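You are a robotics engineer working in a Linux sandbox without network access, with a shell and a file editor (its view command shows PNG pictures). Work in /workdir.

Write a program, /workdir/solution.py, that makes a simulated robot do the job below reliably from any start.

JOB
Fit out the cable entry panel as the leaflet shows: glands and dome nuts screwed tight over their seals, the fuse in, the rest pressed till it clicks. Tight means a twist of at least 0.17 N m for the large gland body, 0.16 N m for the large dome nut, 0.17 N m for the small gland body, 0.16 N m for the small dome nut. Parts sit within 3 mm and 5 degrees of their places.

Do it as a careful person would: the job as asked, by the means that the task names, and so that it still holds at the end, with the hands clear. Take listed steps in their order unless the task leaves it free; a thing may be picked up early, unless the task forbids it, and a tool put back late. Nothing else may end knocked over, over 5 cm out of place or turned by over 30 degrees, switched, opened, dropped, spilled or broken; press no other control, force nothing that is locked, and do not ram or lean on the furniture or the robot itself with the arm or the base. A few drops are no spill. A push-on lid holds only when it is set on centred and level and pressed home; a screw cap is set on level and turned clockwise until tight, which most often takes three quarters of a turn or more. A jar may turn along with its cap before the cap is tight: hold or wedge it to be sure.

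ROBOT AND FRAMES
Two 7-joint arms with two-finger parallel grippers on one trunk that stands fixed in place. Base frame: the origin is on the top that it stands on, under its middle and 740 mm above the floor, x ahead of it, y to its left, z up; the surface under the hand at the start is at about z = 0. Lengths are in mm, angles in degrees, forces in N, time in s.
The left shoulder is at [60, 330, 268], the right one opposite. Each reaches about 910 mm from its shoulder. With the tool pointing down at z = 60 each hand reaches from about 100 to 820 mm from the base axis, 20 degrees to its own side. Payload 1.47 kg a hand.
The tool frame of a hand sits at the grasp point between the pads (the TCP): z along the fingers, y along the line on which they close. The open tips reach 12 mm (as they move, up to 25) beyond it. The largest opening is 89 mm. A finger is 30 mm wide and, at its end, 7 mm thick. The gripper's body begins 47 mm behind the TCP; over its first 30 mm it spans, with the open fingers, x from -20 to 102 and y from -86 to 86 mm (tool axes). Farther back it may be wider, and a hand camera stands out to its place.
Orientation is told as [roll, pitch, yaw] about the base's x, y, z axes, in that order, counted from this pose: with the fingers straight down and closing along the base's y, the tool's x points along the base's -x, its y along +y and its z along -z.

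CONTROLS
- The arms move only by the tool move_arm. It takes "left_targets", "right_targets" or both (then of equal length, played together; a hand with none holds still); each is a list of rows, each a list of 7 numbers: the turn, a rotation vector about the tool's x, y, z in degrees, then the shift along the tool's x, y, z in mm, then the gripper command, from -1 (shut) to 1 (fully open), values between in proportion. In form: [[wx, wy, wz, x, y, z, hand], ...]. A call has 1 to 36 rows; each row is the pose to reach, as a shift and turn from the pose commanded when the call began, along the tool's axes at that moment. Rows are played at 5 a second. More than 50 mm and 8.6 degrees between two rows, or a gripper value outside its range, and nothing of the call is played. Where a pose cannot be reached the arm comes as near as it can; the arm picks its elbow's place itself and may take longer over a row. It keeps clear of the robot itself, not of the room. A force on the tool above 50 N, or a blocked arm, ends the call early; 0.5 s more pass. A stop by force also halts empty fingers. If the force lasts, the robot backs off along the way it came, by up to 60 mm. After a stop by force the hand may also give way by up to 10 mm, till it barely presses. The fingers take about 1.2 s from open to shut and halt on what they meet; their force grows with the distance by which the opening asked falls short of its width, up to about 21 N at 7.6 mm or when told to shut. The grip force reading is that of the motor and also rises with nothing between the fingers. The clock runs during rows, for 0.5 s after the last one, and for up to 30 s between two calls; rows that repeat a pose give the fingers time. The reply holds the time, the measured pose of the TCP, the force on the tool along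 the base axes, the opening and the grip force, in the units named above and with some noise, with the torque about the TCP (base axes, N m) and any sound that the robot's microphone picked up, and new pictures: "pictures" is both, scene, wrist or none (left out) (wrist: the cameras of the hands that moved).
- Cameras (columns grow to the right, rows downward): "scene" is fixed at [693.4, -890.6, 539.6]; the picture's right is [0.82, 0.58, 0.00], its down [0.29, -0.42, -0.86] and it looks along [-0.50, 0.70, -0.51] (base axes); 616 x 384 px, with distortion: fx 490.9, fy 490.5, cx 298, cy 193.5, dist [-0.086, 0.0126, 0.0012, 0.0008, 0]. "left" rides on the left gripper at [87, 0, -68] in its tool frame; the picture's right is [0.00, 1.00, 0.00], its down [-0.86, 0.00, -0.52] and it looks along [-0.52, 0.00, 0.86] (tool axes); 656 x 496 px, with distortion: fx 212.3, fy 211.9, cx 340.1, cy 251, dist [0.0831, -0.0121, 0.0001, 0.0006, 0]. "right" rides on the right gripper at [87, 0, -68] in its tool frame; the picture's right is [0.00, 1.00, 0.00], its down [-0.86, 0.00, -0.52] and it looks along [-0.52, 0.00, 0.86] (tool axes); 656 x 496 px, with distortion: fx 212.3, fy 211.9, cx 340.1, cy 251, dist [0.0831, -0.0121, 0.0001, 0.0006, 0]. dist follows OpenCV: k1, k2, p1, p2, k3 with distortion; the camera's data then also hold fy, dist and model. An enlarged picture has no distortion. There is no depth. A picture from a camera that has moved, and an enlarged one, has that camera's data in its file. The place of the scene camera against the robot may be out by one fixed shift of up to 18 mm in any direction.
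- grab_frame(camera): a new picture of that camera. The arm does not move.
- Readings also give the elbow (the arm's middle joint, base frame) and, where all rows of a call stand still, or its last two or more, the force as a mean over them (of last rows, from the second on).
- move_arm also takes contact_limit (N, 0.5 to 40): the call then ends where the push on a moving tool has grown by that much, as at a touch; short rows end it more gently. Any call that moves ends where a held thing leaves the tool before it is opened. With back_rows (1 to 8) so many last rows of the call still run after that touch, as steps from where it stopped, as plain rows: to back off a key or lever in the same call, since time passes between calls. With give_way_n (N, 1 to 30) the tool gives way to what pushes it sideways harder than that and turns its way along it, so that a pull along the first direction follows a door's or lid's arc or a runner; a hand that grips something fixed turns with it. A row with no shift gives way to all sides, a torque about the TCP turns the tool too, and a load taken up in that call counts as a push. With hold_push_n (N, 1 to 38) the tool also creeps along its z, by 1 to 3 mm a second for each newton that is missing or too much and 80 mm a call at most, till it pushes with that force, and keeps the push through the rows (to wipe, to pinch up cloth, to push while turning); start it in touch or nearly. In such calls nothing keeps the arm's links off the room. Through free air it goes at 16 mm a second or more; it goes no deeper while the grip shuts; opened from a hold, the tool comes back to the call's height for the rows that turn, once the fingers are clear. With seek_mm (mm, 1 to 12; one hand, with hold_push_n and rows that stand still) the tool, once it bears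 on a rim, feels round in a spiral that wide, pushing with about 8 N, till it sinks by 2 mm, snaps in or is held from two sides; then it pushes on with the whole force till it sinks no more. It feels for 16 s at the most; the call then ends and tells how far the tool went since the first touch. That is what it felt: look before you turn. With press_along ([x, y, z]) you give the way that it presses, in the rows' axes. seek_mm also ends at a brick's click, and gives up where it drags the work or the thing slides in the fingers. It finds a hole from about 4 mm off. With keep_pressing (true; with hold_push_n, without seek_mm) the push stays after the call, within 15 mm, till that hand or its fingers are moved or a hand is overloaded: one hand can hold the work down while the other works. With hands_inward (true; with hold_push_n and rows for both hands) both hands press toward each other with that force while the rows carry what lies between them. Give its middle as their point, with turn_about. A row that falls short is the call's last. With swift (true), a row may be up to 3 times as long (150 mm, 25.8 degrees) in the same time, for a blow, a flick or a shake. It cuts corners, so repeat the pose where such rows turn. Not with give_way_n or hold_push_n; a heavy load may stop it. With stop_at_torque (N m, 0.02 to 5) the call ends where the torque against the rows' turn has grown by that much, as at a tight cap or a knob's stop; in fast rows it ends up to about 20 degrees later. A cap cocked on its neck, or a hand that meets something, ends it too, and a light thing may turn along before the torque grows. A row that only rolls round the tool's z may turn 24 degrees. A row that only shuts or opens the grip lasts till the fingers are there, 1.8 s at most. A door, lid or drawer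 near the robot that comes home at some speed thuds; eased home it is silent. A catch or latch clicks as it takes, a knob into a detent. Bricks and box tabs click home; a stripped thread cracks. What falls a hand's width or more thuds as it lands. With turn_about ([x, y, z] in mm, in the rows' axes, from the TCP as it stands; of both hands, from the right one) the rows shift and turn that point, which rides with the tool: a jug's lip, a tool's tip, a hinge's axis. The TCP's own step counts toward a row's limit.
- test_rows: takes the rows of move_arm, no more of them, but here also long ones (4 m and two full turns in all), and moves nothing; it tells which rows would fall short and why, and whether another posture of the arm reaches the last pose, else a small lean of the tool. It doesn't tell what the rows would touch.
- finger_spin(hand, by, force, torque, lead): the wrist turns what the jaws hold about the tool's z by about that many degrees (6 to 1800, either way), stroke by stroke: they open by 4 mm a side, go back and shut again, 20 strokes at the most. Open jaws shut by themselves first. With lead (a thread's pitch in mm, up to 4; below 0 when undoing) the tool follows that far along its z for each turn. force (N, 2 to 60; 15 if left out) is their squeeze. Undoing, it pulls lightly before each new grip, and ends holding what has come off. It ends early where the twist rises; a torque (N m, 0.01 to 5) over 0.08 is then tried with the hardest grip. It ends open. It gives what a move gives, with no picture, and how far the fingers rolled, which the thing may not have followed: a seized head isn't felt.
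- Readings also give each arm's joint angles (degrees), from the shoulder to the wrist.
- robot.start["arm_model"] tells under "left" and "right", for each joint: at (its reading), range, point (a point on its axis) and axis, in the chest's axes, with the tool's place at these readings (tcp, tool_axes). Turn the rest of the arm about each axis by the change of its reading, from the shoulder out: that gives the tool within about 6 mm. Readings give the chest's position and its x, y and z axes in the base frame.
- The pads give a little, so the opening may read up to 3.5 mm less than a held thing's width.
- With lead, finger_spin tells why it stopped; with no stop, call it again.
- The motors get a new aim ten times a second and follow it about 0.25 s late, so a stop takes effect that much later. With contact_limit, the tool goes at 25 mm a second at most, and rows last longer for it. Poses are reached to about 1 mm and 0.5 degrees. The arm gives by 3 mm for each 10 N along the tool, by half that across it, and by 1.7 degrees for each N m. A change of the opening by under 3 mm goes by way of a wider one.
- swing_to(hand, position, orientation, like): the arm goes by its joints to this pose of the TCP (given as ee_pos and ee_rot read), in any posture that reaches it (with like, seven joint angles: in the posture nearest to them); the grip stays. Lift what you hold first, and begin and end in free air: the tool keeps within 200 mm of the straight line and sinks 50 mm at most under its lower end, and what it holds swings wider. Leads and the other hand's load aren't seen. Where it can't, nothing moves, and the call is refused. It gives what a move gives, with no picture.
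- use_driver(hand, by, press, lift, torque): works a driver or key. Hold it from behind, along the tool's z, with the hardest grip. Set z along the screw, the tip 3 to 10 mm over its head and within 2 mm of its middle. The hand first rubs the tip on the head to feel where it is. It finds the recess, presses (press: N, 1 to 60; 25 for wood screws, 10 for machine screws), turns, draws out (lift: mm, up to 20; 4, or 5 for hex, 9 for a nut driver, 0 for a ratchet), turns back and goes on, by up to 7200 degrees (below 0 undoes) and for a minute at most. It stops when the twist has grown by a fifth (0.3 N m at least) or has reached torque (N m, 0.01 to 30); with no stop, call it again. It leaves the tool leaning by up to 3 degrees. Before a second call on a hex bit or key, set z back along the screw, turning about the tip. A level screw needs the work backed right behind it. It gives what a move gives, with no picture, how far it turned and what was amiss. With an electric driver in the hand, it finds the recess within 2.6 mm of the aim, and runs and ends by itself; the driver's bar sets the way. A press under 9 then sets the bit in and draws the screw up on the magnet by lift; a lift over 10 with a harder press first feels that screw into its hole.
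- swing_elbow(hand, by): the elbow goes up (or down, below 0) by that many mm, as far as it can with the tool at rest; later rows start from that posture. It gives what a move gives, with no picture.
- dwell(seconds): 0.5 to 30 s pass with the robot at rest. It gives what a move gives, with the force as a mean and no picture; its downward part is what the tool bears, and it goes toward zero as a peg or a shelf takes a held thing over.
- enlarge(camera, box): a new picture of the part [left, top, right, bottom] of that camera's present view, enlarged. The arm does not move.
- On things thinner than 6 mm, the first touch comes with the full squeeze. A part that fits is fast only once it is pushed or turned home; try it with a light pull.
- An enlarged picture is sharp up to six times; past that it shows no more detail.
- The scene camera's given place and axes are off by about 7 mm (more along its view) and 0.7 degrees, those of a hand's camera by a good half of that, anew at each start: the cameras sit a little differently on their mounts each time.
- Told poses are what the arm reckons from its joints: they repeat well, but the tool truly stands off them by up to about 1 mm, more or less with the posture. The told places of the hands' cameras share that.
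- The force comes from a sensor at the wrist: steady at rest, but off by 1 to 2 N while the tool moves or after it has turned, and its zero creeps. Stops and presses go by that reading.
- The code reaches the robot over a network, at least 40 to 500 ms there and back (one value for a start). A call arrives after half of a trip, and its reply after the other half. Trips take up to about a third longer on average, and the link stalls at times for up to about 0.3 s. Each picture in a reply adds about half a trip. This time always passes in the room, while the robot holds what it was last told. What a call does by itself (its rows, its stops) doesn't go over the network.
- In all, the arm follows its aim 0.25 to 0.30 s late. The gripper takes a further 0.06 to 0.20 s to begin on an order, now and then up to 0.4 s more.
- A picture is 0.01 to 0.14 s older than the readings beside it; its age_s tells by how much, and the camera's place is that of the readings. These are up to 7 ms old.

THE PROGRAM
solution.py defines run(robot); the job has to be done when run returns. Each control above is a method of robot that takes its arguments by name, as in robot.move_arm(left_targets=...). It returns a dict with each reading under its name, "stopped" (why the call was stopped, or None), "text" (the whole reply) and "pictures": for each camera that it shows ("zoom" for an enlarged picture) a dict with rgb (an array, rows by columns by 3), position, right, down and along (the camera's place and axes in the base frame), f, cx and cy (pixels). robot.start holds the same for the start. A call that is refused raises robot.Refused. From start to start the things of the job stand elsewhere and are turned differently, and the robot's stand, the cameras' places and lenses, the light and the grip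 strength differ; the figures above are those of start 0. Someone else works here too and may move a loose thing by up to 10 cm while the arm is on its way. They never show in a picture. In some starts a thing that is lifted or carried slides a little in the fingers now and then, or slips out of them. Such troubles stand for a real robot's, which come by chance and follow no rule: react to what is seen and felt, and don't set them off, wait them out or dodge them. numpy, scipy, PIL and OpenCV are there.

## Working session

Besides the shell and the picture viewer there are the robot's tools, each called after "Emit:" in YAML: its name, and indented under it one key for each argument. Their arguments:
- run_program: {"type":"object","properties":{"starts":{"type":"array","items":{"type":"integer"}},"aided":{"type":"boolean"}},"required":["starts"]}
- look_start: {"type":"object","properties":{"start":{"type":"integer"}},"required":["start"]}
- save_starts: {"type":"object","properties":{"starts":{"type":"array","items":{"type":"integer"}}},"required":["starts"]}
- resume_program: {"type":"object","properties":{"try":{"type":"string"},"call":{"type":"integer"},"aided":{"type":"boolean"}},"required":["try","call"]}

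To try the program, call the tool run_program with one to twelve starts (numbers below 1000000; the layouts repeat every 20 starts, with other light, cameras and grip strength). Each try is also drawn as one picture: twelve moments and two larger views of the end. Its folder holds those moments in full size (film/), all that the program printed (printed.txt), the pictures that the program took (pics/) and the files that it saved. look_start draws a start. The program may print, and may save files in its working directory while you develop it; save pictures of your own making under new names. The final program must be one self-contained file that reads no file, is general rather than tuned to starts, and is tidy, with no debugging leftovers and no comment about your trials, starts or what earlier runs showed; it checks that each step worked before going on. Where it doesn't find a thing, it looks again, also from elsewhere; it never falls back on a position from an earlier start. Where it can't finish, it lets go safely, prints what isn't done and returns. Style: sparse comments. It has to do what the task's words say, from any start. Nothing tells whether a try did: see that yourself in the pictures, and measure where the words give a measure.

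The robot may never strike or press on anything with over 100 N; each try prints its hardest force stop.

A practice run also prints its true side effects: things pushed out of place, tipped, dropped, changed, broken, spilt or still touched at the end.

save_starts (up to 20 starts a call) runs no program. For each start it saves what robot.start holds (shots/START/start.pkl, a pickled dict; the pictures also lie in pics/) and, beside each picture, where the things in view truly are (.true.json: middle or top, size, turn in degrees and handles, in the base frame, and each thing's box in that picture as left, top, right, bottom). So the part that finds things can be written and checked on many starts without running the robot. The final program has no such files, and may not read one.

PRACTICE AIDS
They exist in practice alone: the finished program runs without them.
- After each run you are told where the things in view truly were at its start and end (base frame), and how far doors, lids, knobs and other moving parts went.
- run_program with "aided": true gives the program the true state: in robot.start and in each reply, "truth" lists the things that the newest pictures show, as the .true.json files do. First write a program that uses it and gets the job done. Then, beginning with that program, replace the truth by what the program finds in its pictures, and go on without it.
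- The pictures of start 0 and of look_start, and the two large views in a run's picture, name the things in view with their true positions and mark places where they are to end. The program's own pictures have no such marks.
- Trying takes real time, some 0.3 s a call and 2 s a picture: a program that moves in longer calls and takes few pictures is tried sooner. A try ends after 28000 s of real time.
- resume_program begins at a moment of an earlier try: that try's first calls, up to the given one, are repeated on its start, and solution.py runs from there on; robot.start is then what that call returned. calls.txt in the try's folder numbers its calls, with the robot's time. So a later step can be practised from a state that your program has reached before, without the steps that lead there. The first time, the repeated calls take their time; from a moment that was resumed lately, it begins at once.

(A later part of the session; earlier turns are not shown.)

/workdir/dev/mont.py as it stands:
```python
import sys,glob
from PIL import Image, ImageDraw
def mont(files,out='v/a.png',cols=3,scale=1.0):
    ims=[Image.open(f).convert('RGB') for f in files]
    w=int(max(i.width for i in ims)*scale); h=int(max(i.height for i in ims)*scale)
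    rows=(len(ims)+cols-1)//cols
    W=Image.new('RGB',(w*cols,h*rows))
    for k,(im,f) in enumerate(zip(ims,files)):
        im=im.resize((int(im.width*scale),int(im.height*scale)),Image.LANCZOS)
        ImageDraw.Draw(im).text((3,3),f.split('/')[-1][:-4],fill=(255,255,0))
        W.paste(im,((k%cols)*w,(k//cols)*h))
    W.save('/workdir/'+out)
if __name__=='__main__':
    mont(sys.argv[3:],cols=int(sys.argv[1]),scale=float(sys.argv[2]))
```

```bash
cd /workdir; sed -n 255,420p src/i_job.py
```

```text
        for other, seat in self.fitted:
            if other.hole != part.hole or is_lying(pose):
                inside |= np.any([solid.contains(core) for solid in other.shape.placed(seat)], axis=0)
        return sunk.mean() < 0.03 and inside.mean() < 0.25

    def perches(self, part):
        """Its own place, the fitted parts and the rack, on which a part that has fallen does not show from high up."""
        tops = {part.hole: 0} | {other.hole: other.seat + other.shape.height for other, _ in self.fitted}
        feet = [self.panel([*HOLES[hole][0], max(0, top - 22 - PANEL_TOP)]) for hole, top in tops.items()]
        feet += [] if self.rack is None else [self.rack([*socket[:2], RACK.height]) for socket in SOCKETS]
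        return [Thing(foot, 16, part.tone, 2.5, True) for foot in feet]

    def find(self, part, afresh):
        """Goes through the likely things and gives those that are the part; surveys the table when they run out."""
        def doubt(thing):
            misses = sum(np.linalg.norm((hand.p - thing.foot)[:2]) < 25 for hand in self.tried)
            unlikely = 2 * (not thing.stray) + np.linalg.norm((thing.foot - lost_at)[:2]) / 1000
            return thing.unlike(part) + misses / 2 + afresh * unlikely

        lost_at = self.arm.pose.p
        # Of a standing indicator only the lens shows, for its collar mirrors the table.
        heights = (3, 30) if part.shape is INDICATOR else (3,)
        for survey in (None, SURVEY, OTHER_SURVEY)[afresh:]:
            suspects = self.survey(survey, heights) if survey else []
            suspects += self.perches(part) if survey is SURVEY else []
            for thing in sorted(self.things + suspects, key=doubt):
                if part.name not in thing.is_not and thing.unlike(part) < 3.5:
                    thing.is_not.add(part.name)
                    view = self.hover(thing, part)
                    seen = view and self.examine(thing, part, view)
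                    if seen and seen.part is part:
                        centred = np.linalg.norm((seen.pose.p - self.hole(part).p)[:2]) < 2.5
                        if centred and seen.pose.tilt < 5 and seen.pose.p[2] < part.entry - 2:
                            self.things.remove(thing)
                            return
                        yield thing, seen
                    elif not (seen or survey or thing.stray):
                        break

    def fitting_grips(self, part, seen, thing):
        """Ways to grip a standing part from which it can be fitted, best first."""
        shape, yaw = part.shape, seen.pose.yaw
        squares = {0: [range(0, 360, 15)], 60: [range(0, 360, 60)], 360: [(0, 180), (90, 270)]}[shape.period]
        for skew in (0, 10, 20) if shape.period else (0,):
            for angles in squares:
                width, opening = shape.across(angles[0]), shape.across(angles[0] + skew) + 11
                point = thing.foot + (part.tips + tip_reach(width)) * UP
                hands = [hanging(point, yaw + angle + side) for angle in angles for side in {-skew, skew}]
                for hand in self.handiest(hands, opening, thing, least=1.5)[:5]:
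                    angle = min(angles, key=lambda angle: abs(wrap(hand.yaw - yaw - angle)))
                    seated = hanging(self.hole(part).p, self.panel.yaw + angle)
                    if shape.period < 360 or abs(self.arm.twist(seated)) < MAX_TWIST - 5:
                        yield Grip(hand, yaw + angle, width, opening, None)

    def other_grips(self, part, seen, thing):
        """Ways to grip a part so as to stand it up, to lay it on its side, or else just to move it."""
        shape, rest = part.shape, seen.rest
        heading = (seen.pose @ rest.inverse()).yaw
        alike = 180 if part.kind in REVERSIBLE and abs(rest.tilt - 90) < 3 else 360
        alike = min(shape.period or 30, 180) if abs(wrap(rest.tilt, 180)) < 3 else alike
        tiers = [] if rest.tilt < 3 else [(0, 90 if rest.tilt > 120 else 0)]
        squarest_first = sorted(range(0, alike, 15), key=lambda about: (abs(wrap(about, 90)), about % 180))
        tiers += [(about, rest.tilt) for about in squarest_first]
        for margin, least in ((10, 0.6), (6, 0.3)):
            for about, goal in tiers:
                width, holds = holds_on(shape, level([0, 0, 0], about) @ rest, goal)
                holds = [(cost, level(thing.foot, heading - about + yaw) @ hand, lean)
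                         for cost, hand, lean in holds for yaw in range(0, 360, alike)]
                if holds:
                    (costs, hands, leans), grips = zip(*holds), {}
                    for k in self.ranking(hands, width + margin, thing, least=least, costs=5 * np.array(costs)):
                        grip = Grip(hands[k], hands[k].yaw, width, width + margin, leans[k])
                        grips.setdefault((round(grip.square), round(grip.lean)), grip)
                    yield from list(grips.values())[:6]

    def fetch(self, part, thing, seen):
        """Takes the part in the fingers. False if it is out of reach."""
        arm, shape = self.arm, part.shape
        for grip in chain(self.fitting_grips(part, seen, thing) if seen.rest is STANDING else (),
                          self.other_grips(part, seen, thing)):
            top = max(seen.pose(shape.corners)[:, 2].max(), thing.foot[2] + 28)
            rise = top + 12 - grip.hand(hand_points(grip.width))[:, 2].min()
            if abs(arm.asked - grip.opening) > 1:
                arm.jaws(grip.opening)
            if self.travel(grip.hand.shifted(rise * UP), onward=grip.hand):
                break
        else:
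            print(f"{part.name}: no grip is within reach")
            return False
        trace(" grip", grip, arm.twist(grip.hand), arm.joints)
        self.tried.append(grip.hand)
        thing.stray = not thing.racked
        low = self.look(shape.box(seen.pose, 5))
        turning, floor = 1 if shape.period or is_lying(seen.rest) else 0, level(thing.foot)
        pose, _ = refine(shape, seen.views + [low], seen.pose, [1.5, 1.5, 0.7, 0, 0, 2 * turning], frame=floor)
        pose, support = refine(shape, [low], pose, [0.6, 0.6, 0.3, 0, 0, turning], frame=floor)
        trace(" low", support, pose.p - seen.pose.p, truth(part, pose))
        keep("case", "low", part.name, tuple(pose))
        if support < 0.25:
            raise Setback("it is no longer where it was seen")
        hand = grip.hand.shifted((pose(shape.middle) - thing.foot) * [1, 1, 0])
        if not (arm.go(hand.shifted((rise - 8) * UP)) and arm.lower(rise - 8, 6, 3)):
            arm.lift(rise)
            raise Setback("the fingers could not get down beside it")
        arm.jaws(0)
        arm.play([arm.aim])
        if not max(1.5, grip.width - 4 if grip.lean is None else 0) < arm.opening < grip.opening - 3:
            arm.jaws(grip.opening)
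            arm.lift(rise)
            raise Setback("the fingers did not close on it")
        if arm.opening > grip.width + 1.5:
            # It has not turned square between the pads, so it is moved to where it can be gripped better.
            grip = grip._replace(square=arm.pose.yaw, width=arm.opening, lean=grip.lean or 0.0)
        held = arm.pose.inverse() @ Pose(pose.p, turn("z", arm.pose.yaw - grip.square) @ seen.pose.R)
        sideways = held(shape.corners)[:, 1]
        self.held = held.shifted([0, -(sideways.min() + sideways.max()) / 2, 0])
        self.width, self.lean = grip.width, grip.lean
        self.things.remove(thing)
        self.draw_out(shape)
        return True

    def draw_out(self, shape):
        """Draws a held part that reaches under the panel clear of its edge."""
        x, y, z = (self.panel.inverse() @ self.arm.pose @ self.held)(shape.corners).T
        depth = 62 - np.abs(y).min(where=(np.abs(x) < 137) & (z < -25), initial=62)
        if depth > 0:
            self.arm.go(self.arm.aim.shifted((depth + 5) * np.sign(y.mean()) * self.panel.R[:, 1] + 2 * UP), 8)

    def check_grip(self):
        arm = self.arm
        if 1.5 <= arm.opening < self.width - 3:
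            arm.play([arm.aim] * 5)
        if arm.opening < 1.5:
            self.held = None
            raise Setback("it slipped out of the fingers")

    def bring(self, goal, onward):
        """Takes the held part along, if the hand can go on from the goal to the onward pose."""
        way = self.way_to(goal, self.held(self.part.shape.corners), onward)
        arrived = way is not None and self.arm.glide(way)
        self.check_grip()
        return arrived

    def lean_over(self, hand):
        """Above a pose that leans far over, turns the hand and then leans it. True if the wrist is on top."""
        top = np.r_[hand.p[:2], 150]
        if clearances(self.boxes(), [hand], WRIST).min() < 10 or not self.bring(hanging(top, hand.yaw), hand):
            return False
        if self.bring(Pose(top, hand.R), hand) and abs(self.arm.joints[6]) > 70:
            return True
        trace(" wrist under", self.arm.joints)
        self.straighten()
        return False

    def set_down(self, part):
        """Puts the held part on a free patch of table that is easy to reach."""
        arm, shape = self.arm, part.shape
        lean = lean_for(self.held) if self.lean is None else self.lean
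        tipped, steep = hanging([0, 0, 0], 0) @ leaning(lean), lean < -30
        z = -min((tipped @ self.held)(shape.corners)[:, 2].min(), tipped(hand_points(self.width))[:, 2].min() - 1.5)
        steps = np.arange(-400, 401, 20)
        spots = at_height(self.panel.p[:2] + grid(steps, steps), 0)
        room = np.min([distance(box, spots + 5 * UP) for box in self.boxes()], axis=0)
        reach, away = (np.linalg.norm(spots - point, axis=1) for point in (arm.shoulder, self.panel.p))
        cost = np.clip([90 - room, abs(reach - 400) - 80, 110 - spots[:, 0], away - 380], 0, None).sum(0)
        twists = (-120, -105, -90, 90, 105, 120) if steep else range(-120, 121, 30)
```

```bash
cd /workdir; cat src/g_table.py src/f_room.py
```

```text
# ---------------------------------------------------------------- what stands on the table

CELL = 2.0
RACK = Shape(prism(0, 16, rectangle(60, 20)), period=180)
SOCKETS = ([-40, 0, 4], [0, 0, 4], [40, 0, 4])


class Thing:
    """A loose thing as seen from high up, with the parts that it has turned out not to be."""

    def __init__(self, foot, radius, tone, doubt, stray=False):
        self.foot, self.radius, self.tone, self.doubt, self.stray = foot, radius, tone, doubt, stray
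        self.racked = 0 < foot[2] < 10
        self.is_not = set()

    def box(self):
        return column(level(self.foot), self.radius + 3, 37 if self.racked or self.stray else 32)

    def unlike(self, part):
        colour = tone_gap(self.tone, part.tone)
        size = 0 if self.racked else abs(self.radius - 0.45 * part.shape.across(0)) / 6
        standing = colour + size + (self.racked != is_racked(part))
        # A thing that was not there before may have fallen and lie in any way.
        return self.doubt + (min(standing, 0.5 + min(colour, 3) / 2) if self.stray else standing)


def is_racked(part):
    return part.shape.height > 30.5


def tone_gap(a, b):
    return np.linalg.norm(np.subtract(a, b) / [0.5, 0.25, 0.25])


def rack_box(rack):
    return block(rack, [-60, -20, 0], [60, 20, 15.8])


def shroud(box):
    """Points all round a box."""
    ring = polygon(1, 24) @ turn("z", 7.5)[:2, :2]
    ring = box.rounding * ring + np.sign(ring) * (box.half[:2] - box.rounding)
    return box.pose(np.vstack([at_height(ring, z) for z in np.linspace(-1, 1, 12) * box.half[2]]))


def blind(view, boxes):
    """A picture that is NaN where the boxes are in the way, and 0 elsewhere."""
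    mask = np.zeros(view.size[::-1], np.uint8)
    for box in boxes:
        pixels = view.project(shroud(box))
        pixels = pixels[np.isfinite(pixels).all(1)]
        if len(pixels) > 2:
            cv2.fillConvexPoly(mask, cv2.convexHull(np.clip(pixels, -3000, 3000).astype(np.int32)), 1)
    return np.where(cv2.dilate(mask, np.ones((3, 3))), np.nan, 0).astype(np.float32)


def disc(radius):
    return cv2.getStructuringElement(cv2.MORPH_ELLIPSE, (2 * round(radius / CELL) + 1,) * 2)


def find_rack(taken, places):
    """The block with three sockets: the best match of its rectangle in the map of taken places."""
    offsets = at_height(grid(*[np.arange(-37, 38) * CELL] * 2), 0)
    best, best_score = None, 0.6
    for yaw in np.arange(0, 180, 3.0):
        gap = distance(block(level([0, 0, 0], yaw), [-60, -20, -99], [60, 20, 99]), offsets).reshape(75, 75)
        inside, border = gap < -1, (gap > 1) & (gap < 11)
        scores = cv2.filter2D(taken, -1, (inside / inside.sum() - border / border.sum()).astype(np.float32))
        if scores.max() > best_score:
            best, best_score = level(places[peak_of(scores)] * [1, 1, 0], yaw), scores.max()
    trace("rack", best, best_score)
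    return best


def table_map(middle, z):
    steps = np.arange(-500, 501, CELL)
    return at_height(grid(middle[0] + steps, middle[1] + steps), z).reshape(len(steps), len(steps), 3)


def take_stock(views, boxes, middle):
    """Carves away all places where some view shows bare table. Returns the rack and the things that are left."""
    places = table_map(middle, 10)
    blinds = [blind(view, boxes + view.fingers) for view in views]
    seen = np.array([view.at(view.matter + mask, places) for view, mask in zip(views, blinds)])
    taken = np.nan_to_num(np.fmin.reduce(seen)) > 0.4
    taken &= (np.linalg.norm(places - middle, axis=2) < 500) & (places[..., 0] > -90)
    for box in boxes:
        taken[taken] = distance(box, places[taken]) > 3
    taken = ndimage.binary_fill_holes(cv2.morphologyEx(taken.astype(np.uint8), cv2.MORPH_CLOSE, disc(4)))
    tones = [view.tones + mask[..., None] for view, mask in zip(views, blinds)]

    def thing_at(foot, radius, z):
        points = foot + at_height(np.vstack([polygon(0.55 * radius, 12), polygon(0.8 * radius, 12)]), z)
        samples = np.vstack([view.at(tone, points) for view, tone in zip(views, tones)] + [np.zeros(3)])
        doubt = max(0.0, np.linalg.norm(foot - middle) - 380, 20 - foot[0]) / 60
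        return Thing(foot, radius, np.nanmedian(samples, axis=0), doubt)

    things = []
    rack = find_rack(taken.astype(np.float32), places)
    if rack is not None:
        things += [thing_at(rack(socket), radius, 30) for socket, radius in zip(SOCKETS, (8, 3, 8))]
        taken &= distance(rack_box(rack), places) > 5
    depth = cv2.GaussianBlur(ndimage.distance_transform_edt(taken) * CELL, (0, 0), 1)
    while depth.max() > 4 and len(things) < 60:
        peak = peak_of(depth)
        radius, reach = depth[peak] + 0.7, np.linalg.norm(places - places[peak], axis=2)
        centre = places[(reach < radius + 4) & taken].mean(0)
        things.append(thing_at(centre * [1, 1, 0], radius, 12))
        depth[reach < radius + 9] = 0
    return rack, things


def patches(maps, places, floor, views):
    """Things where all of the maps, or all but one or two, show something."""
    lowest = np.sort(maps, axis=0)[:3]
    signal = cv2.GaussianBlur(np.nansum(lowest, axis=0) / np.maximum(np.isfinite(lowest).sum(0), 2), (0, 0), 1.5)
    things = []
    while signal.max() > 0.35 and len(things) < 6:
        near = np.linalg.norm(places - places[peak_of(signal)], axis=2) < 28
        centre = np.average(places[near], axis=0, weights=signal[near] ** 3)
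        ring = centre + at_height(polygon(3, 6), 0)
        samples = np.vstack([view.at(view.tones, ring) for view in views] + [np.zeros(3)])
        things.append(Thing(np.r_[centre[:2], floor], 16, np.nanmedian(samples, axis=0), 1.5 - signal.max(), True))
        signal[np.linalg.norm(places - centre, axis=2) < 32] = 0
    return things


def faint_things(views, boxes, middle, z):
    """What may be on the table and shows only at this height, so that it is carved away."""
    places = table_map(middle, z)
    maps = np.array([view.at(view.matter + blind(view, boxes + view.fingers), places) for view in views])
    maps[:, (np.linalg.norm(places - middle, axis=2) > 450) | (places[..., 0] < 0)] = 0
    maps[:, np.any([distance(box, places) < -3 for box in boxes], axis=0)] = 0
    return patches(maps, places, 0, views)


def things_on(panel, views, first_views, boxes):
    """What may lie on the panel, going by pictures from the same places that were taken while it was bare."""
    places = panel(at_height(grid(np.arange(-80, 81) * CELL, np.arange(-30, 31) * CELL), 6)).reshape(161, 61, 3)
    maps = [np.full(places.shape[:2], np.nan)]
    for view, first in zip(views, first_views):
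        if view.pose.apart(first.pose) < 6:
            tones = view.tones + blind(view, boxes + view.fingers)[..., None]
            change = view.at(tones, places) - first.at(first.tones, places)
            change -= np.median(np.nan_to_num(change), axis=(0, 1))
            maps.append(np.clip(np.linalg.norm(change, axis=2) / 0.3, 0, 1))
    return patches(np.array(maps), places, PANEL_TOP, views)


# ---------------------------------------------------------------- clearance

Box = namedtuple("Box", "pose half rounding")


def block(pose, low, high, rounding=0.0):
    low, high = np.array(low, float), np.array(high, float)
    return Box(pose @ level((low + high) / 2), (high - low) / 2, rounding)


def column(pose, radius, height):
    return block(pose, [-radius, -radius, 0], [radius, radius, height], radius)


def solid_of(box):
    return Solid(*(box.pose(at_height(rectangle(*box.half[:2]), side * box.half[2])) for side in (-1, 1)))


def distance(box, points):
    """From each point to the box; below 0 inside."""
    pose, half, rounding = box
    x, y, z = np.moveaxis(np.abs((points - pose.p) @ pose.R) - half + [rounding, rounding, 0], -1, 0)
    side = np.hypot(np.maximum(x, 0), np.maximum(y, 0)) + np.minimum(np.maximum(x, y), 0) - rounding
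    return np.hypot(np.maximum(side, 0), np.maximum(z, 0)) + np.minimum(np.maximum(side, z), 0)


def skin(low, high, spacing):
    counts = 2 + (np.subtract(high, low) / spacing).astype(int)
    points = grid(*map(np.linspace, low, high, counts))
    return points[(np.isclose(points, low) | np.isclose(points, high)).any(1)]


def tip_reach(opening):
    """How far the finger tips stand out beyond the TCP."""
    return np.sqrt(55.0 ** 2 - (opening / 2 - 8.935) ** 2) - 30.04


def finger_blocks(opening):
    """Opposite corners of the boxes that make up both fingers, in tool axes."""
    tip, y = tip_reach(opening), opening / 2
    half = [([-15, y, tip - 18], [15, y + 7.5, tip]), ([-15, y, tip - 48], [15, y + 15, tip - 18]),
            ([-15, y, tip - 100], [15, y + 41, tip - 48])]
    return half + [([a[0], -b[1], a[2]], [b[0], -a[1], b[2]]) for a, b in half]


HAND_BODY = np.vstack([skin([-38, -60, -170], [38, 60, -70], 26), skin([66, -18, -92], [108, 18, -47], 19),
                       skin([-45, -45, -290], [45, 45, -195], 46)])
# The wrist stands out 76 mm to one side of the hand's axis. This takes in the sides and the camera's side.
WRIST = skin([-45, -120, -290], [45, 120, -200], 25)
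GROUND = block(level([0, 0, 0]), [-2000, -2000, -50], [2000, 2000, 0])
TRUNK = [
    column(level([0, 0, 0]), 47, 86),
    block(level([0, 0, 0]), [-118, -31, 80], [78, 31, 106]),
    column(Pose(100 * UP, turn("y", -14)), 22, 700),
    column(level([60, 330, 0]), 66, 330),
    column(level([60, -330, 0]), 66, 330),
    column(level([0, 335, 0]), 48, 90),
    column(level([0, -335, 0]), 48, 90),
]


def hand_points(opening):
    fingers = [skin(low, high, [4, 4, 9] if high[2] > 0 else [8, 8, 16]) for low, high in finger_blocks(opening)]
    return np.vstack(fingers + [HAND_BODY])


def fixture_boxes(panel):
    boxes = [block(panel, [-135, -60, -45], [135, 60, 0]), block(panel, [-157, -56, -45], [157, 56, -1]),
             block(panel, [-184, -13, -45], [184, 13, -36])]
    for end in (-1, 1):
        clamp = panel @ level([143 * end, 0, 0])
        boxes += [block(clamp, [-18, -15, 0], [18, 15, 4.5]), column(clamp @ level([4 * end, 0, 0]), 6, 9)]
    return boxes


def leaflet_boxes(leaflet):
    sheet = leaflet @ Pose(np.zeros(3), turn("x", -27))
    return [block(sheet, [-213, -2, 0], [213, 172, 299]), block(leaflet, [-900, 290, 0], [900, 400, 900])]


def clearances(boxes, poses, points):
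    """The least distance of the hand's points from each box (rows) in each pose (columns)."""
    cloud = np.stack([pose(points) for pose in poses])
    return np.array([distance(box, cloud).min(1) for box in boxes])
```

```bash
cd /workdir; cat src/h_cell.py; ls runs/041_start398/pics | wc -l;  sed -n 300,420p runs/041_start398/calls.txt | cut -c1-150
```

```text
# ---------------------------------------------------------------- the work place

MAX_TWIST = 165.0
SURVEY = [(430, -10, 0), (430, -55, 0), (430, -90, 0), (430, 35, 0)]


class Cell:
    """The working arm with what it knows of its surroundings."""

    def __init__(self, robot):
        self.robot = robot
        self.arm = self.panel = self.leaflet = self.rack = None
        self.things, self.fitted, self.first_views, self.tried = [], [], [], []

    def fixtures(self):
        return TRUNK + fixture_boxes(self.panel) + leaflet_boxes(self.leaflet)

    def boxes(self, without=None):
        """All obstacles, but for one loose thing or what is fitted in one hole."""
        boxes = self.fixtures() + [thing.box() for thing in self.things if thing is not without]
        boxes += [column(pose, part.shape.radius, part.shape.height)
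                  for part, pose in self.fitted if part.hole != without]
        return boxes if self.rack is None else boxes + [rack_box(self.rack)]

    def look(self, points, without=None):
        """A close-up of the points that knows what may hide them."""
        view = self.arm.close_up(points)
        boxes = view.fingers + ([] if self.rack is None else [rack_box(self.rack)])
        view.screens = [solid_of(box) for box in boxes + fixture_boxes(self.panel.shifted(-0.6 * UP))[:2]]
        for part, pose in self.fitted:
            if part is not without and np.linalg.norm(pose.p - points.mean(0)) < 90:
                view.screens += part.shape.placed(pose)
        return view

    def handiest(self, hands, *limits, **options):
        return [hands[k] for k in self.ranking(hands, *limits, **options)]

    def ranking(self, hands, opening, without=None, twist=None, least=0.3, costs=0):
        """Which hand poses leave room all round, in order of how much, and of how little the wrist must turn."""
        arm, boxes, points = self.arm, self.boxes(without) + [GROUND], hand_points(opening)
        gaps = np.min([clearances(boxes, [hand.shifted(z * UP) for hand in hands], points) for z in (0, 40, 90)], 0)
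        twists = np.array([arm.twist(hand) for hand in hands])
        wrists = np.array([np.linalg.norm((hand([0, 0, -280]) - arm.shoulder)[:2]) for hand in hands])
        cost = (np.clip(8 - gaps[:-1], 0, None) ** 2).sum(0) + np.clip(215 - wrists, 0, None) / 3
        cost += [abs(180 - hand.tilt) / 10 for hand in hands]
        cost += np.abs(twists - (arm.wound() if twist is None else twist)) / 40
        cost += np.clip(np.abs(twists) - 135, 0, None) / 5 if twist is None else 0
        # The robot itself refuses what would touch its own body.
        possible = (gaps[len(TRUNK):].min(0) > least) & (np.abs(twists) <= MAX_TWIST) & (wrists > 183)
        for old in self.tried:
            possible &= [np.linalg.norm(hand.p - old.p) > 15 or abs(wrap(hand.yaw - old.yaw, 180)) > 25
                         for hand in hands]
        return [k for k in np.argsort(cost + costs) if possible[k]]

    def routes(self, goal):
        """Ways to a pose, lowest first: up, across straight or in an arc, and down."""
        arm = self.arm
        ends = arm.aim, goal
        twists = arm.wound(), arm.twist(goal)
        leans = [hanging(pose.p, pose.yaw).inverse() @ pose for pose in ends]
        radii = [np.linalg.norm((pose.p - arm.shoulder)[:2]) for pose in ends]
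        lowest = max(pose.p[2] for pose in ends)
        shares = np.linspace(0, 1, 200)

        def between(first, last):
            return np.linspace(first, last, len(shares))

        angles = np.radians(between(*(arm.azimuth(pose.p) for pose in ends)))
        outward = np.c_[np.cos(angles), np.sin(angles)]
        ways = [between(arm.aim.p, goal.p)[:, :2] - arm.shoulder[:2]]
        ways += [(between(*radii) - pull * np.sin(np.pi * shares))[:, None] * outward for pull in (0, 70, 140, -90)]
        for z in [lowest] + [z for z in (125, 150, 190, 250, 330) if z > lowest + 10]:
            for way in ways:
                if np.linalg.norm(way, axis=1).min() < min(*radii, 230) - 15:
                    continue
                turns = np.hypot(np.diff(bearing(way.T) + between(*twists)), leans[0].apart(leans[1]) / len(shares))
                lengths = np.linalg.norm(np.diff(way, axis=0), axis=1)
                cost = np.r_[0, np.cumsum(np.maximum(lengths / 45, turns / 8) + 1e-6)]
                across = [arm.posed(arm.shoulder + [*(np.interp(share, shares, axis) for axis in way.T), z],
                                    np.interp(share, [0, 1], twists)) @ leans[0].toward(leans[1], share)
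                          for share in np.interp(np.linspace(0, cost[-1], int(cost[-1]) + 2), cost, shares)]
                up = arm.line(across[0]) if z > arm.aim.p[2] + 3 else []
                down = arm.line(goal, start=across[-1]) if z > goal.p[2] + 0.01 else []
                yield up, across[1:], down

    def way_to(self, goal, load=None, onward=None):
        """The first clear way to the goal from which the arm can also go on straight to the onward pose."""
        arm, boxes = self.arm, self.boxes() + [GROUND]
        points = hand_points(arm.opening) if load is None else np.vstack([hand_points(arm.opening), load])
        ends = clearances(boxes, [arm.aim, goal], points).min(1)
        margins = np.minimum(12.0, ends - 0.25 * np.abs(ends) - 0.5)
        sequel = [] if onward is None else arm.line(onward, start=goal)
        refusals = 0
        for up, across, down in self.routes(goal):
            # Straight up is the way the hand came, so only the rest is checked.
            poses = (up or [arm.aim])[-1:] + across + down
            between = [a.toward(b, 0.5) for a, b in zip(poses, poses[1:])]
            if (clearances(boxes, poses + between, points).min(1) >= margins).all():
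                if arm.reaches(up + across + down + sequel):
                    trace("  way to", goal.p, arm.twist(goal), "at", across[0].p[2])
                    return up + across + down
                refusals += 1
                if refusals > 5:
                    break
        trace("  no way to", goal.p, arm.twist(goal), refusals)
        return None

    def travel(self, goal, onward=None):
        """Takes the empty hand along, if it can go on from the goal to the onward pose."""
        if self.arm.is_contorted():
            self.straighten()
        self.arm.raise_elbow()
        way = self.way_to(goal, onward=onward)
        return way is not None and self.arm.glide(way)

    def straighten(self):
        """Lifts the hand high. If the arm has got into a twisted posture, that is undone."""
        arm = self.arm
        if arm.aim.p[2] < 335:
            arm.lift(340 - arm.aim.p[2], 45)
        if arm.is_contorted():
            any(arm.swing(arm.point_at(430, azimuth, 360)) for azimuth in (arm.azimuth(arm.aim.p), -10 * arm.sign))

    def overhead(self, radius, azimuth, twist):
        """Swings high above everything to a survey pose and takes a picture."""
        arm = self.arm
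        self.straighten()
        goal = arm.posed(arm.point_at(radius, arm.sign * azimuth, 340), twist)
        for up, across, down in self.routes(goal):
            if arm.reaches(up + across + down):
                arm.glide(up + across + down)
                break
        return arm.picture()

    def choose_arm(self):
        """Takes the arm nearer to the panel and lifts the other out of the way."""
        arms = [Arm(self.robot, side) for side in ("left", "right")]
        panel = find_panel([View(picture) for picture in self.robot.start["pictures"].values()])
        for arm in arms:
            arm.go(Pose(np.r_[arm.aim.p[:2], 380.0], arm.aim.R))
        for twist in (0, 90, -90):
            if panel is None:
                for arm in arms:
                    arm.roll(arm.wound() - twist, rest=1)
                scene = View(self.robot.grab_frame(camera="scene")["pictures"]["scene"])
                panel = find_panel([arm.picture() for arm in arms] + [scene])
        if panel is None:
            raise Trouble("the panel was not found")
        self.arm, idle = sorted(arms, key=lambda arm: np.linalg.norm(panel.p - arm.shoulder))
        outward = unit((idle.aim.p - idle.shoulder) * [1, 1, 0])
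        idle.go(Pose(idle.shoulder + 330 * outward + 780 * UP, spin(90 * np.cross(outward, UP)) @ idle.aim.R))

    def get_bearings(self):
        """Finds panel and leaflet and calibrates the hand camera on the panel's holes."""
        arm = self.arm
        arm.jaws(0)
        views = [self.overhead(*pose) for pose in SURVEY]
        arm.lens.table = np.median([view.table_colour() for view in views], axis=0)
        for view in views:
            view.table = arm.lens.table
        for extra in ((360, -30, 90), (360, -30, -90), None):
            self.panel = find_panel(views)
            if self.panel is not None:
                arm.mount, self.panel, support = calibrate(views, self.panel)
                self.leaflet = find_leaflet(views, self.panel)
                if self.leaflet is not None and support > 0.4:
                    break
            if extra is None:
                raise Trouble("the panel and the leaflet could not be made out")
            views.append(self.overhead(*extra))
        corners = self.panel(at_height(rectangle(118, 68), 0))
        for z in (135, 170):
            near = []
            for twist in (-135, -45, 45, 135):
                goal = arm.posed(self.panel.p, twist)
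                if self.travel(arm.posed(np.r_[goal([-50, 0, 0])[:2], z], twist)):
                    near.append(arm.close_up(corners))
            arm.mount, self.panel, support = calibrate(views + near, self.panel)
            if len(near) > 2 and support > 0.6:
                for view in views:
                    view.remount(arm.mount)
                self.first_views = views
                self.rack, self.things = take_stock(views, self.fixtures(), self.panel.p)
                return
        raise Trouble("the hand camera could not be calibrated")

    def survey(self, poses, heights):
        """Takes stock anew. Returns further places where something may have fallen, seen at these heights."""
        self.straighten()
        self.arm.jaws(0)
        views = [self.overhead(*pose) for pose in poses]
        known, self.things, self.rack = self.things, [], None
        on_panel = things_on(self.panel, views, self.first_views, self.boxes()[len(self.fixtures()):])
        self.rack, self.things = take_stock(views, self.boxes(), self.panel.p)
        for thing in self.things:
            new = all(old.stray or np.linalg.norm(old.foot - thing.foot) > 8 for old in known)
            thing.stray = new and not thing.racked
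        suspects = on_panel + [thing for z in heights for thing in faint_things(views, self.boxes(), self.panel.p, z)]
        trace("stock", len(self.things), [(thing.foot.round(), round(thing.doubt, 1)) for thing in self.things + suspects if thing.stray])
        return suspects
316
300 504.7 s test_rows
301 509.6 s move_arm
302 509.9 s enlarge
303 512.6 s move_arm
304 514.0 s swing_elbow
305 514.3 s test_rows
306 516.2 s move_arm
307 516.5 s enlarge
308 517.9 s move_arm
309 520.9 s move_arm
310 522.4 s move_arm
311 523.4 s move_arm
312 524.2 s test_rows
313 528.1 s move_arm
314 530.3 s move_arm
315 531.3 s move_arm
316 531.6 s test_rows
317 535.6 s move_arm
318 535.8 s grab_frame
319 536.2 s test_rows
320 539.0 s move_arm
321 539.2 s grab_frame
322 539.6 s test_rows
323 541.8 s move_arm
324 542.0 s grab_frame
325 542.4 s test_rows
326 547.8 s move_arm
327 548.0 s grab_frame
328 550.8 s test_rows
329 555.6 s move_arm
330 555.9 s enlarge
331 558.2 s test_rows
332 559.8 s move_arm
333 560.0 s enlarge
334 565.9 s test_rows
335 569.2 s move_arm
336 569.5 s enlarge
337 570.7 s swing_elbow
338 571.1 s test_rows
339 576.7 s move_arm
340 576.9 s enlarge
341 577.5 s test_rows
342 584.4 s move_arm
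343 584.7 s enlarge
344 613.8 s swing_elbow
345 614.1 s test_rows
346 618.9 s move_arm
347 619.1 s enlarge
348 621.7 s test_rows
349 623.2 s move_arm
350 623.5 s enlarge
351 629.0 s test_rows
352 632.4 s move_arm
353 632.7 s enlarge
354 633.2 s test_rows
355 638.8 s move_arm
356 639.0 s enlarge
357 639.6 s test_rows
358 646.8 s move_arm
359 647.0 s enlarge
360 671.5 s test_rows
361 676.6 s move_arm
362 676.9 s enlarge
363 679.0 s test_rows
364 680.6 s move_arm
365 680.9 s enlarge
366 686.2 s test_rows
367 689.5 s move_arm
368 689.8 s enlarge
369 690.3 s test_rows
370 695.8 s move_arm
371 696.1 s enlarge
372 697.6 s swing_elbow
373 698.0 s test_rows
374 705.0 s move_arm
375 705.2 s enlarge
376 730.2 s test_rows
377 732.1 s move_arm
378 732.4 s enlarge
379 734.7 s test_rows
380 736.2 s move_arm
381 736.5 s enlarge
382 743.4 s swing_elbow
383 743.7 s test_rows
384 747.1 s move_arm
385 747.3 s enlarge
386 747.8 s test_rows
387 751.1 s move_arm
388 751.4 s enlarge
389 751.9 s test_rows
390 755.3 s move_arm
391 755.5 s enlarge
392 781.1 s test_rows
393 785.8 s move_arm
394 786.1 s enlarge
395 788.2 s test_rows
396 789.8 s move_arm
397 790.0 s enlarge
398 795.1 s test_rows
399 799.8 s move_arm
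400 800.1 s enlarge
401 801.8 s swing_elbow
402 802.0 s test_rows
403 804.6 s move_arm
404 804.8 s enlarge
405 805.3 s test_rows
406 810.9 s move_arm
407 811.1 s enlarge
408 838.6 s test_rows
409 841.9 s move_arm
410 842.2 s enlarge
411 844.5 s swing_elbow
412 844.8 s test_rows
413 848.0 s move_arm
414 848.2 s enlarge
415 850.4 s test_rows
416 852.0 s move_arm
417 852.2 s enlarge
418 857.2 s test_rows
419 860.6 s move_arm
420 860.8 s enlarge
```

```bash
cd /workdir; ls runs/041_start398/pics | grep png | sed -n 55,175p | tr '\n' ' '; python3 dev/mont.py 2 1 runs/041_start398/pics/318_*.png runs/041_start398/pics/321_*.png runs/041_start398/pics/324_*.png runs/041_start398/pics/327_*.png
```

```text
317_zoom.png 324_zoom.png 330_zoom.png 342_zoom.png 345_zoom.png 350_zoom.png 362_right.png 365_right.png 368_right.png 371_right.png 374_zoom.png 378_zoom.png 381_zoom.png 385_zoom.png 388_zoom.png 393_zoom.png 396_zoom.png 399_zoom.png 402_zoom.png 406_zoom.png 409_zoom.png 412_zoom.png 416_zoom.png 419_zoom.png 423_zoom.png 427_zoom.png 430_zoom.png 434_zoom.png 437_zoom.png 440_zoom.png 444_zoom.png 447_zoom.png 450_zoom.png 454_zoom.png 457_zoom.png 461_zoom.png 465_zoom.png 468_zoom.png 471_zoom.png 474_zoom.png 477_zoom.png 482_zoom.png 485_zoom.png 488_zoom.png 491_zoom.png 494_zoom.png 499_zoom.png 502_zoom.png 505_zoom.png 508_zoom.png 511_zoom.png 515_zoom.png 518_zoom.png 521_zoom.png 524_zoom.png 527_zoom.png 530_zoom.png 534_zoom.png 537_zoom.png 540_zoom.png 543_zoom.png 546_zoom.png 550_zoom.png 553_zoom.png 556_zoom.png 561_right.png 564_right.png 567_right.png 570_right.png 573_right.png 576_right.png 579_zoom.png 582_zoom.png 586_zoom.png 590_zoom.png 593_zoom.png 596_zoom.png 599_zoom.png 602_zoom.png 606_zoom.png 610_zoom.png 613_zoom.png 616_zoom.png 619_zoom.png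 622_zoom.png 625_zoom.png 628_zoom.png 632_zoom.png 635_zoom.png 638_zoom.png 641_zoom.png 644_zoom.png 647_zoom.png 651_zoom.png 654_zoom.png 657_zoom.png 660_zoom.png 663_zoom.png 666_zoom.png 669_zoom.png 672_zoom.png 678_zoom.png 680_zoom.png 682_zoom.png Traceback (most recent call last):
  File "/workdir/dev/mont.py", line 14, in <module>
    mont(sys.argv[3:],cols=int(sys.argv[1]),scale=float(sys.argv[2]))
    ~~~~^^^^^^^^^^^^^^^^^^^^^^^^^^^^^^^^^^^^^^^^^^^^^^^^^^^^^^^^^^^^^
  File "/workdir/dev/mont.py", line 4, in mont
    ims=[Image.open(f).convert('RGB') for f in files]
         ~~~~~~~~~~^^^
    fp = builtins.open(filename, "rb")
FileNotFoundError: [Errno 2] No such file or directory: 'runs/041_start398/pics/318_*.png'
```

View /workdir/v/a.png

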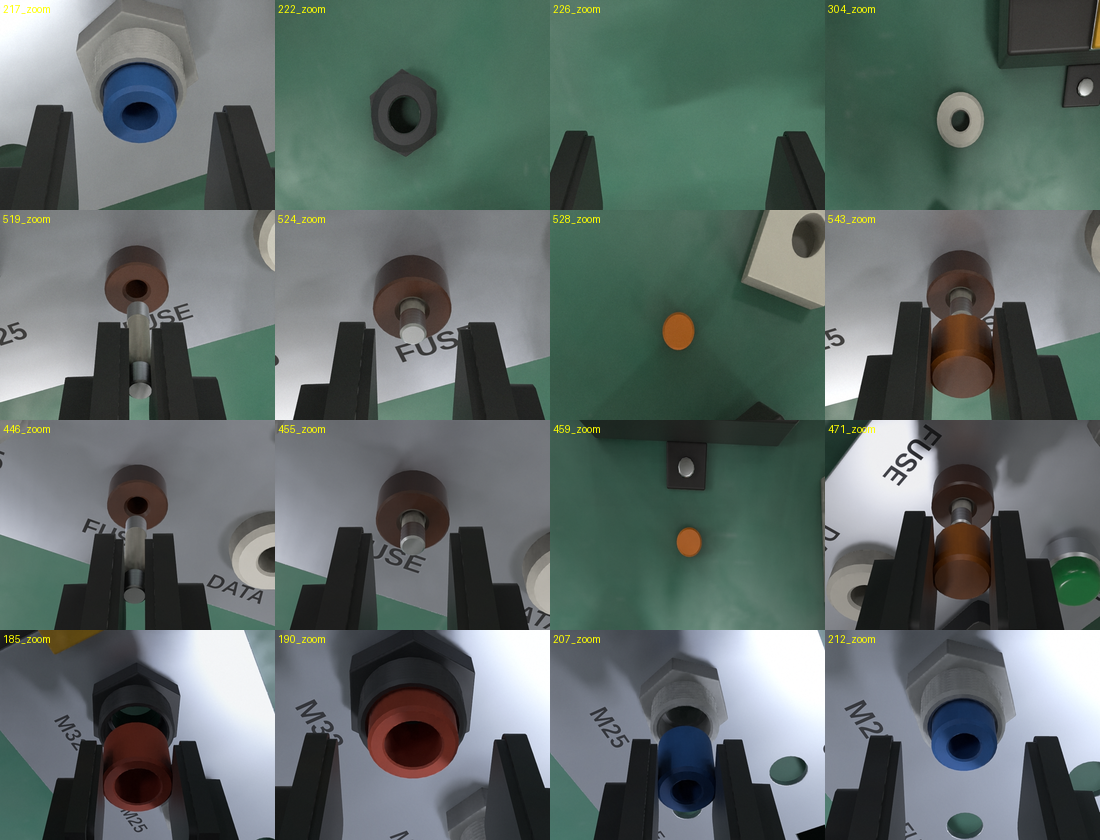

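```bash
cd /workdir; P=runs/041_start398/pics; python3 dev/mont.py 2 0.9 $P/362_right.png $P/365_right.png $P/368_right.png $P/371_right.png; cp v/a.png v/b.png; python3 dev/mont.py 6 0.3 $(ls $P/*_zoom.png | awk -F/ '{n=substr($NF,1,3)+0; if (n>=340 && n<=470) print}')
```

```text
(no output)
```

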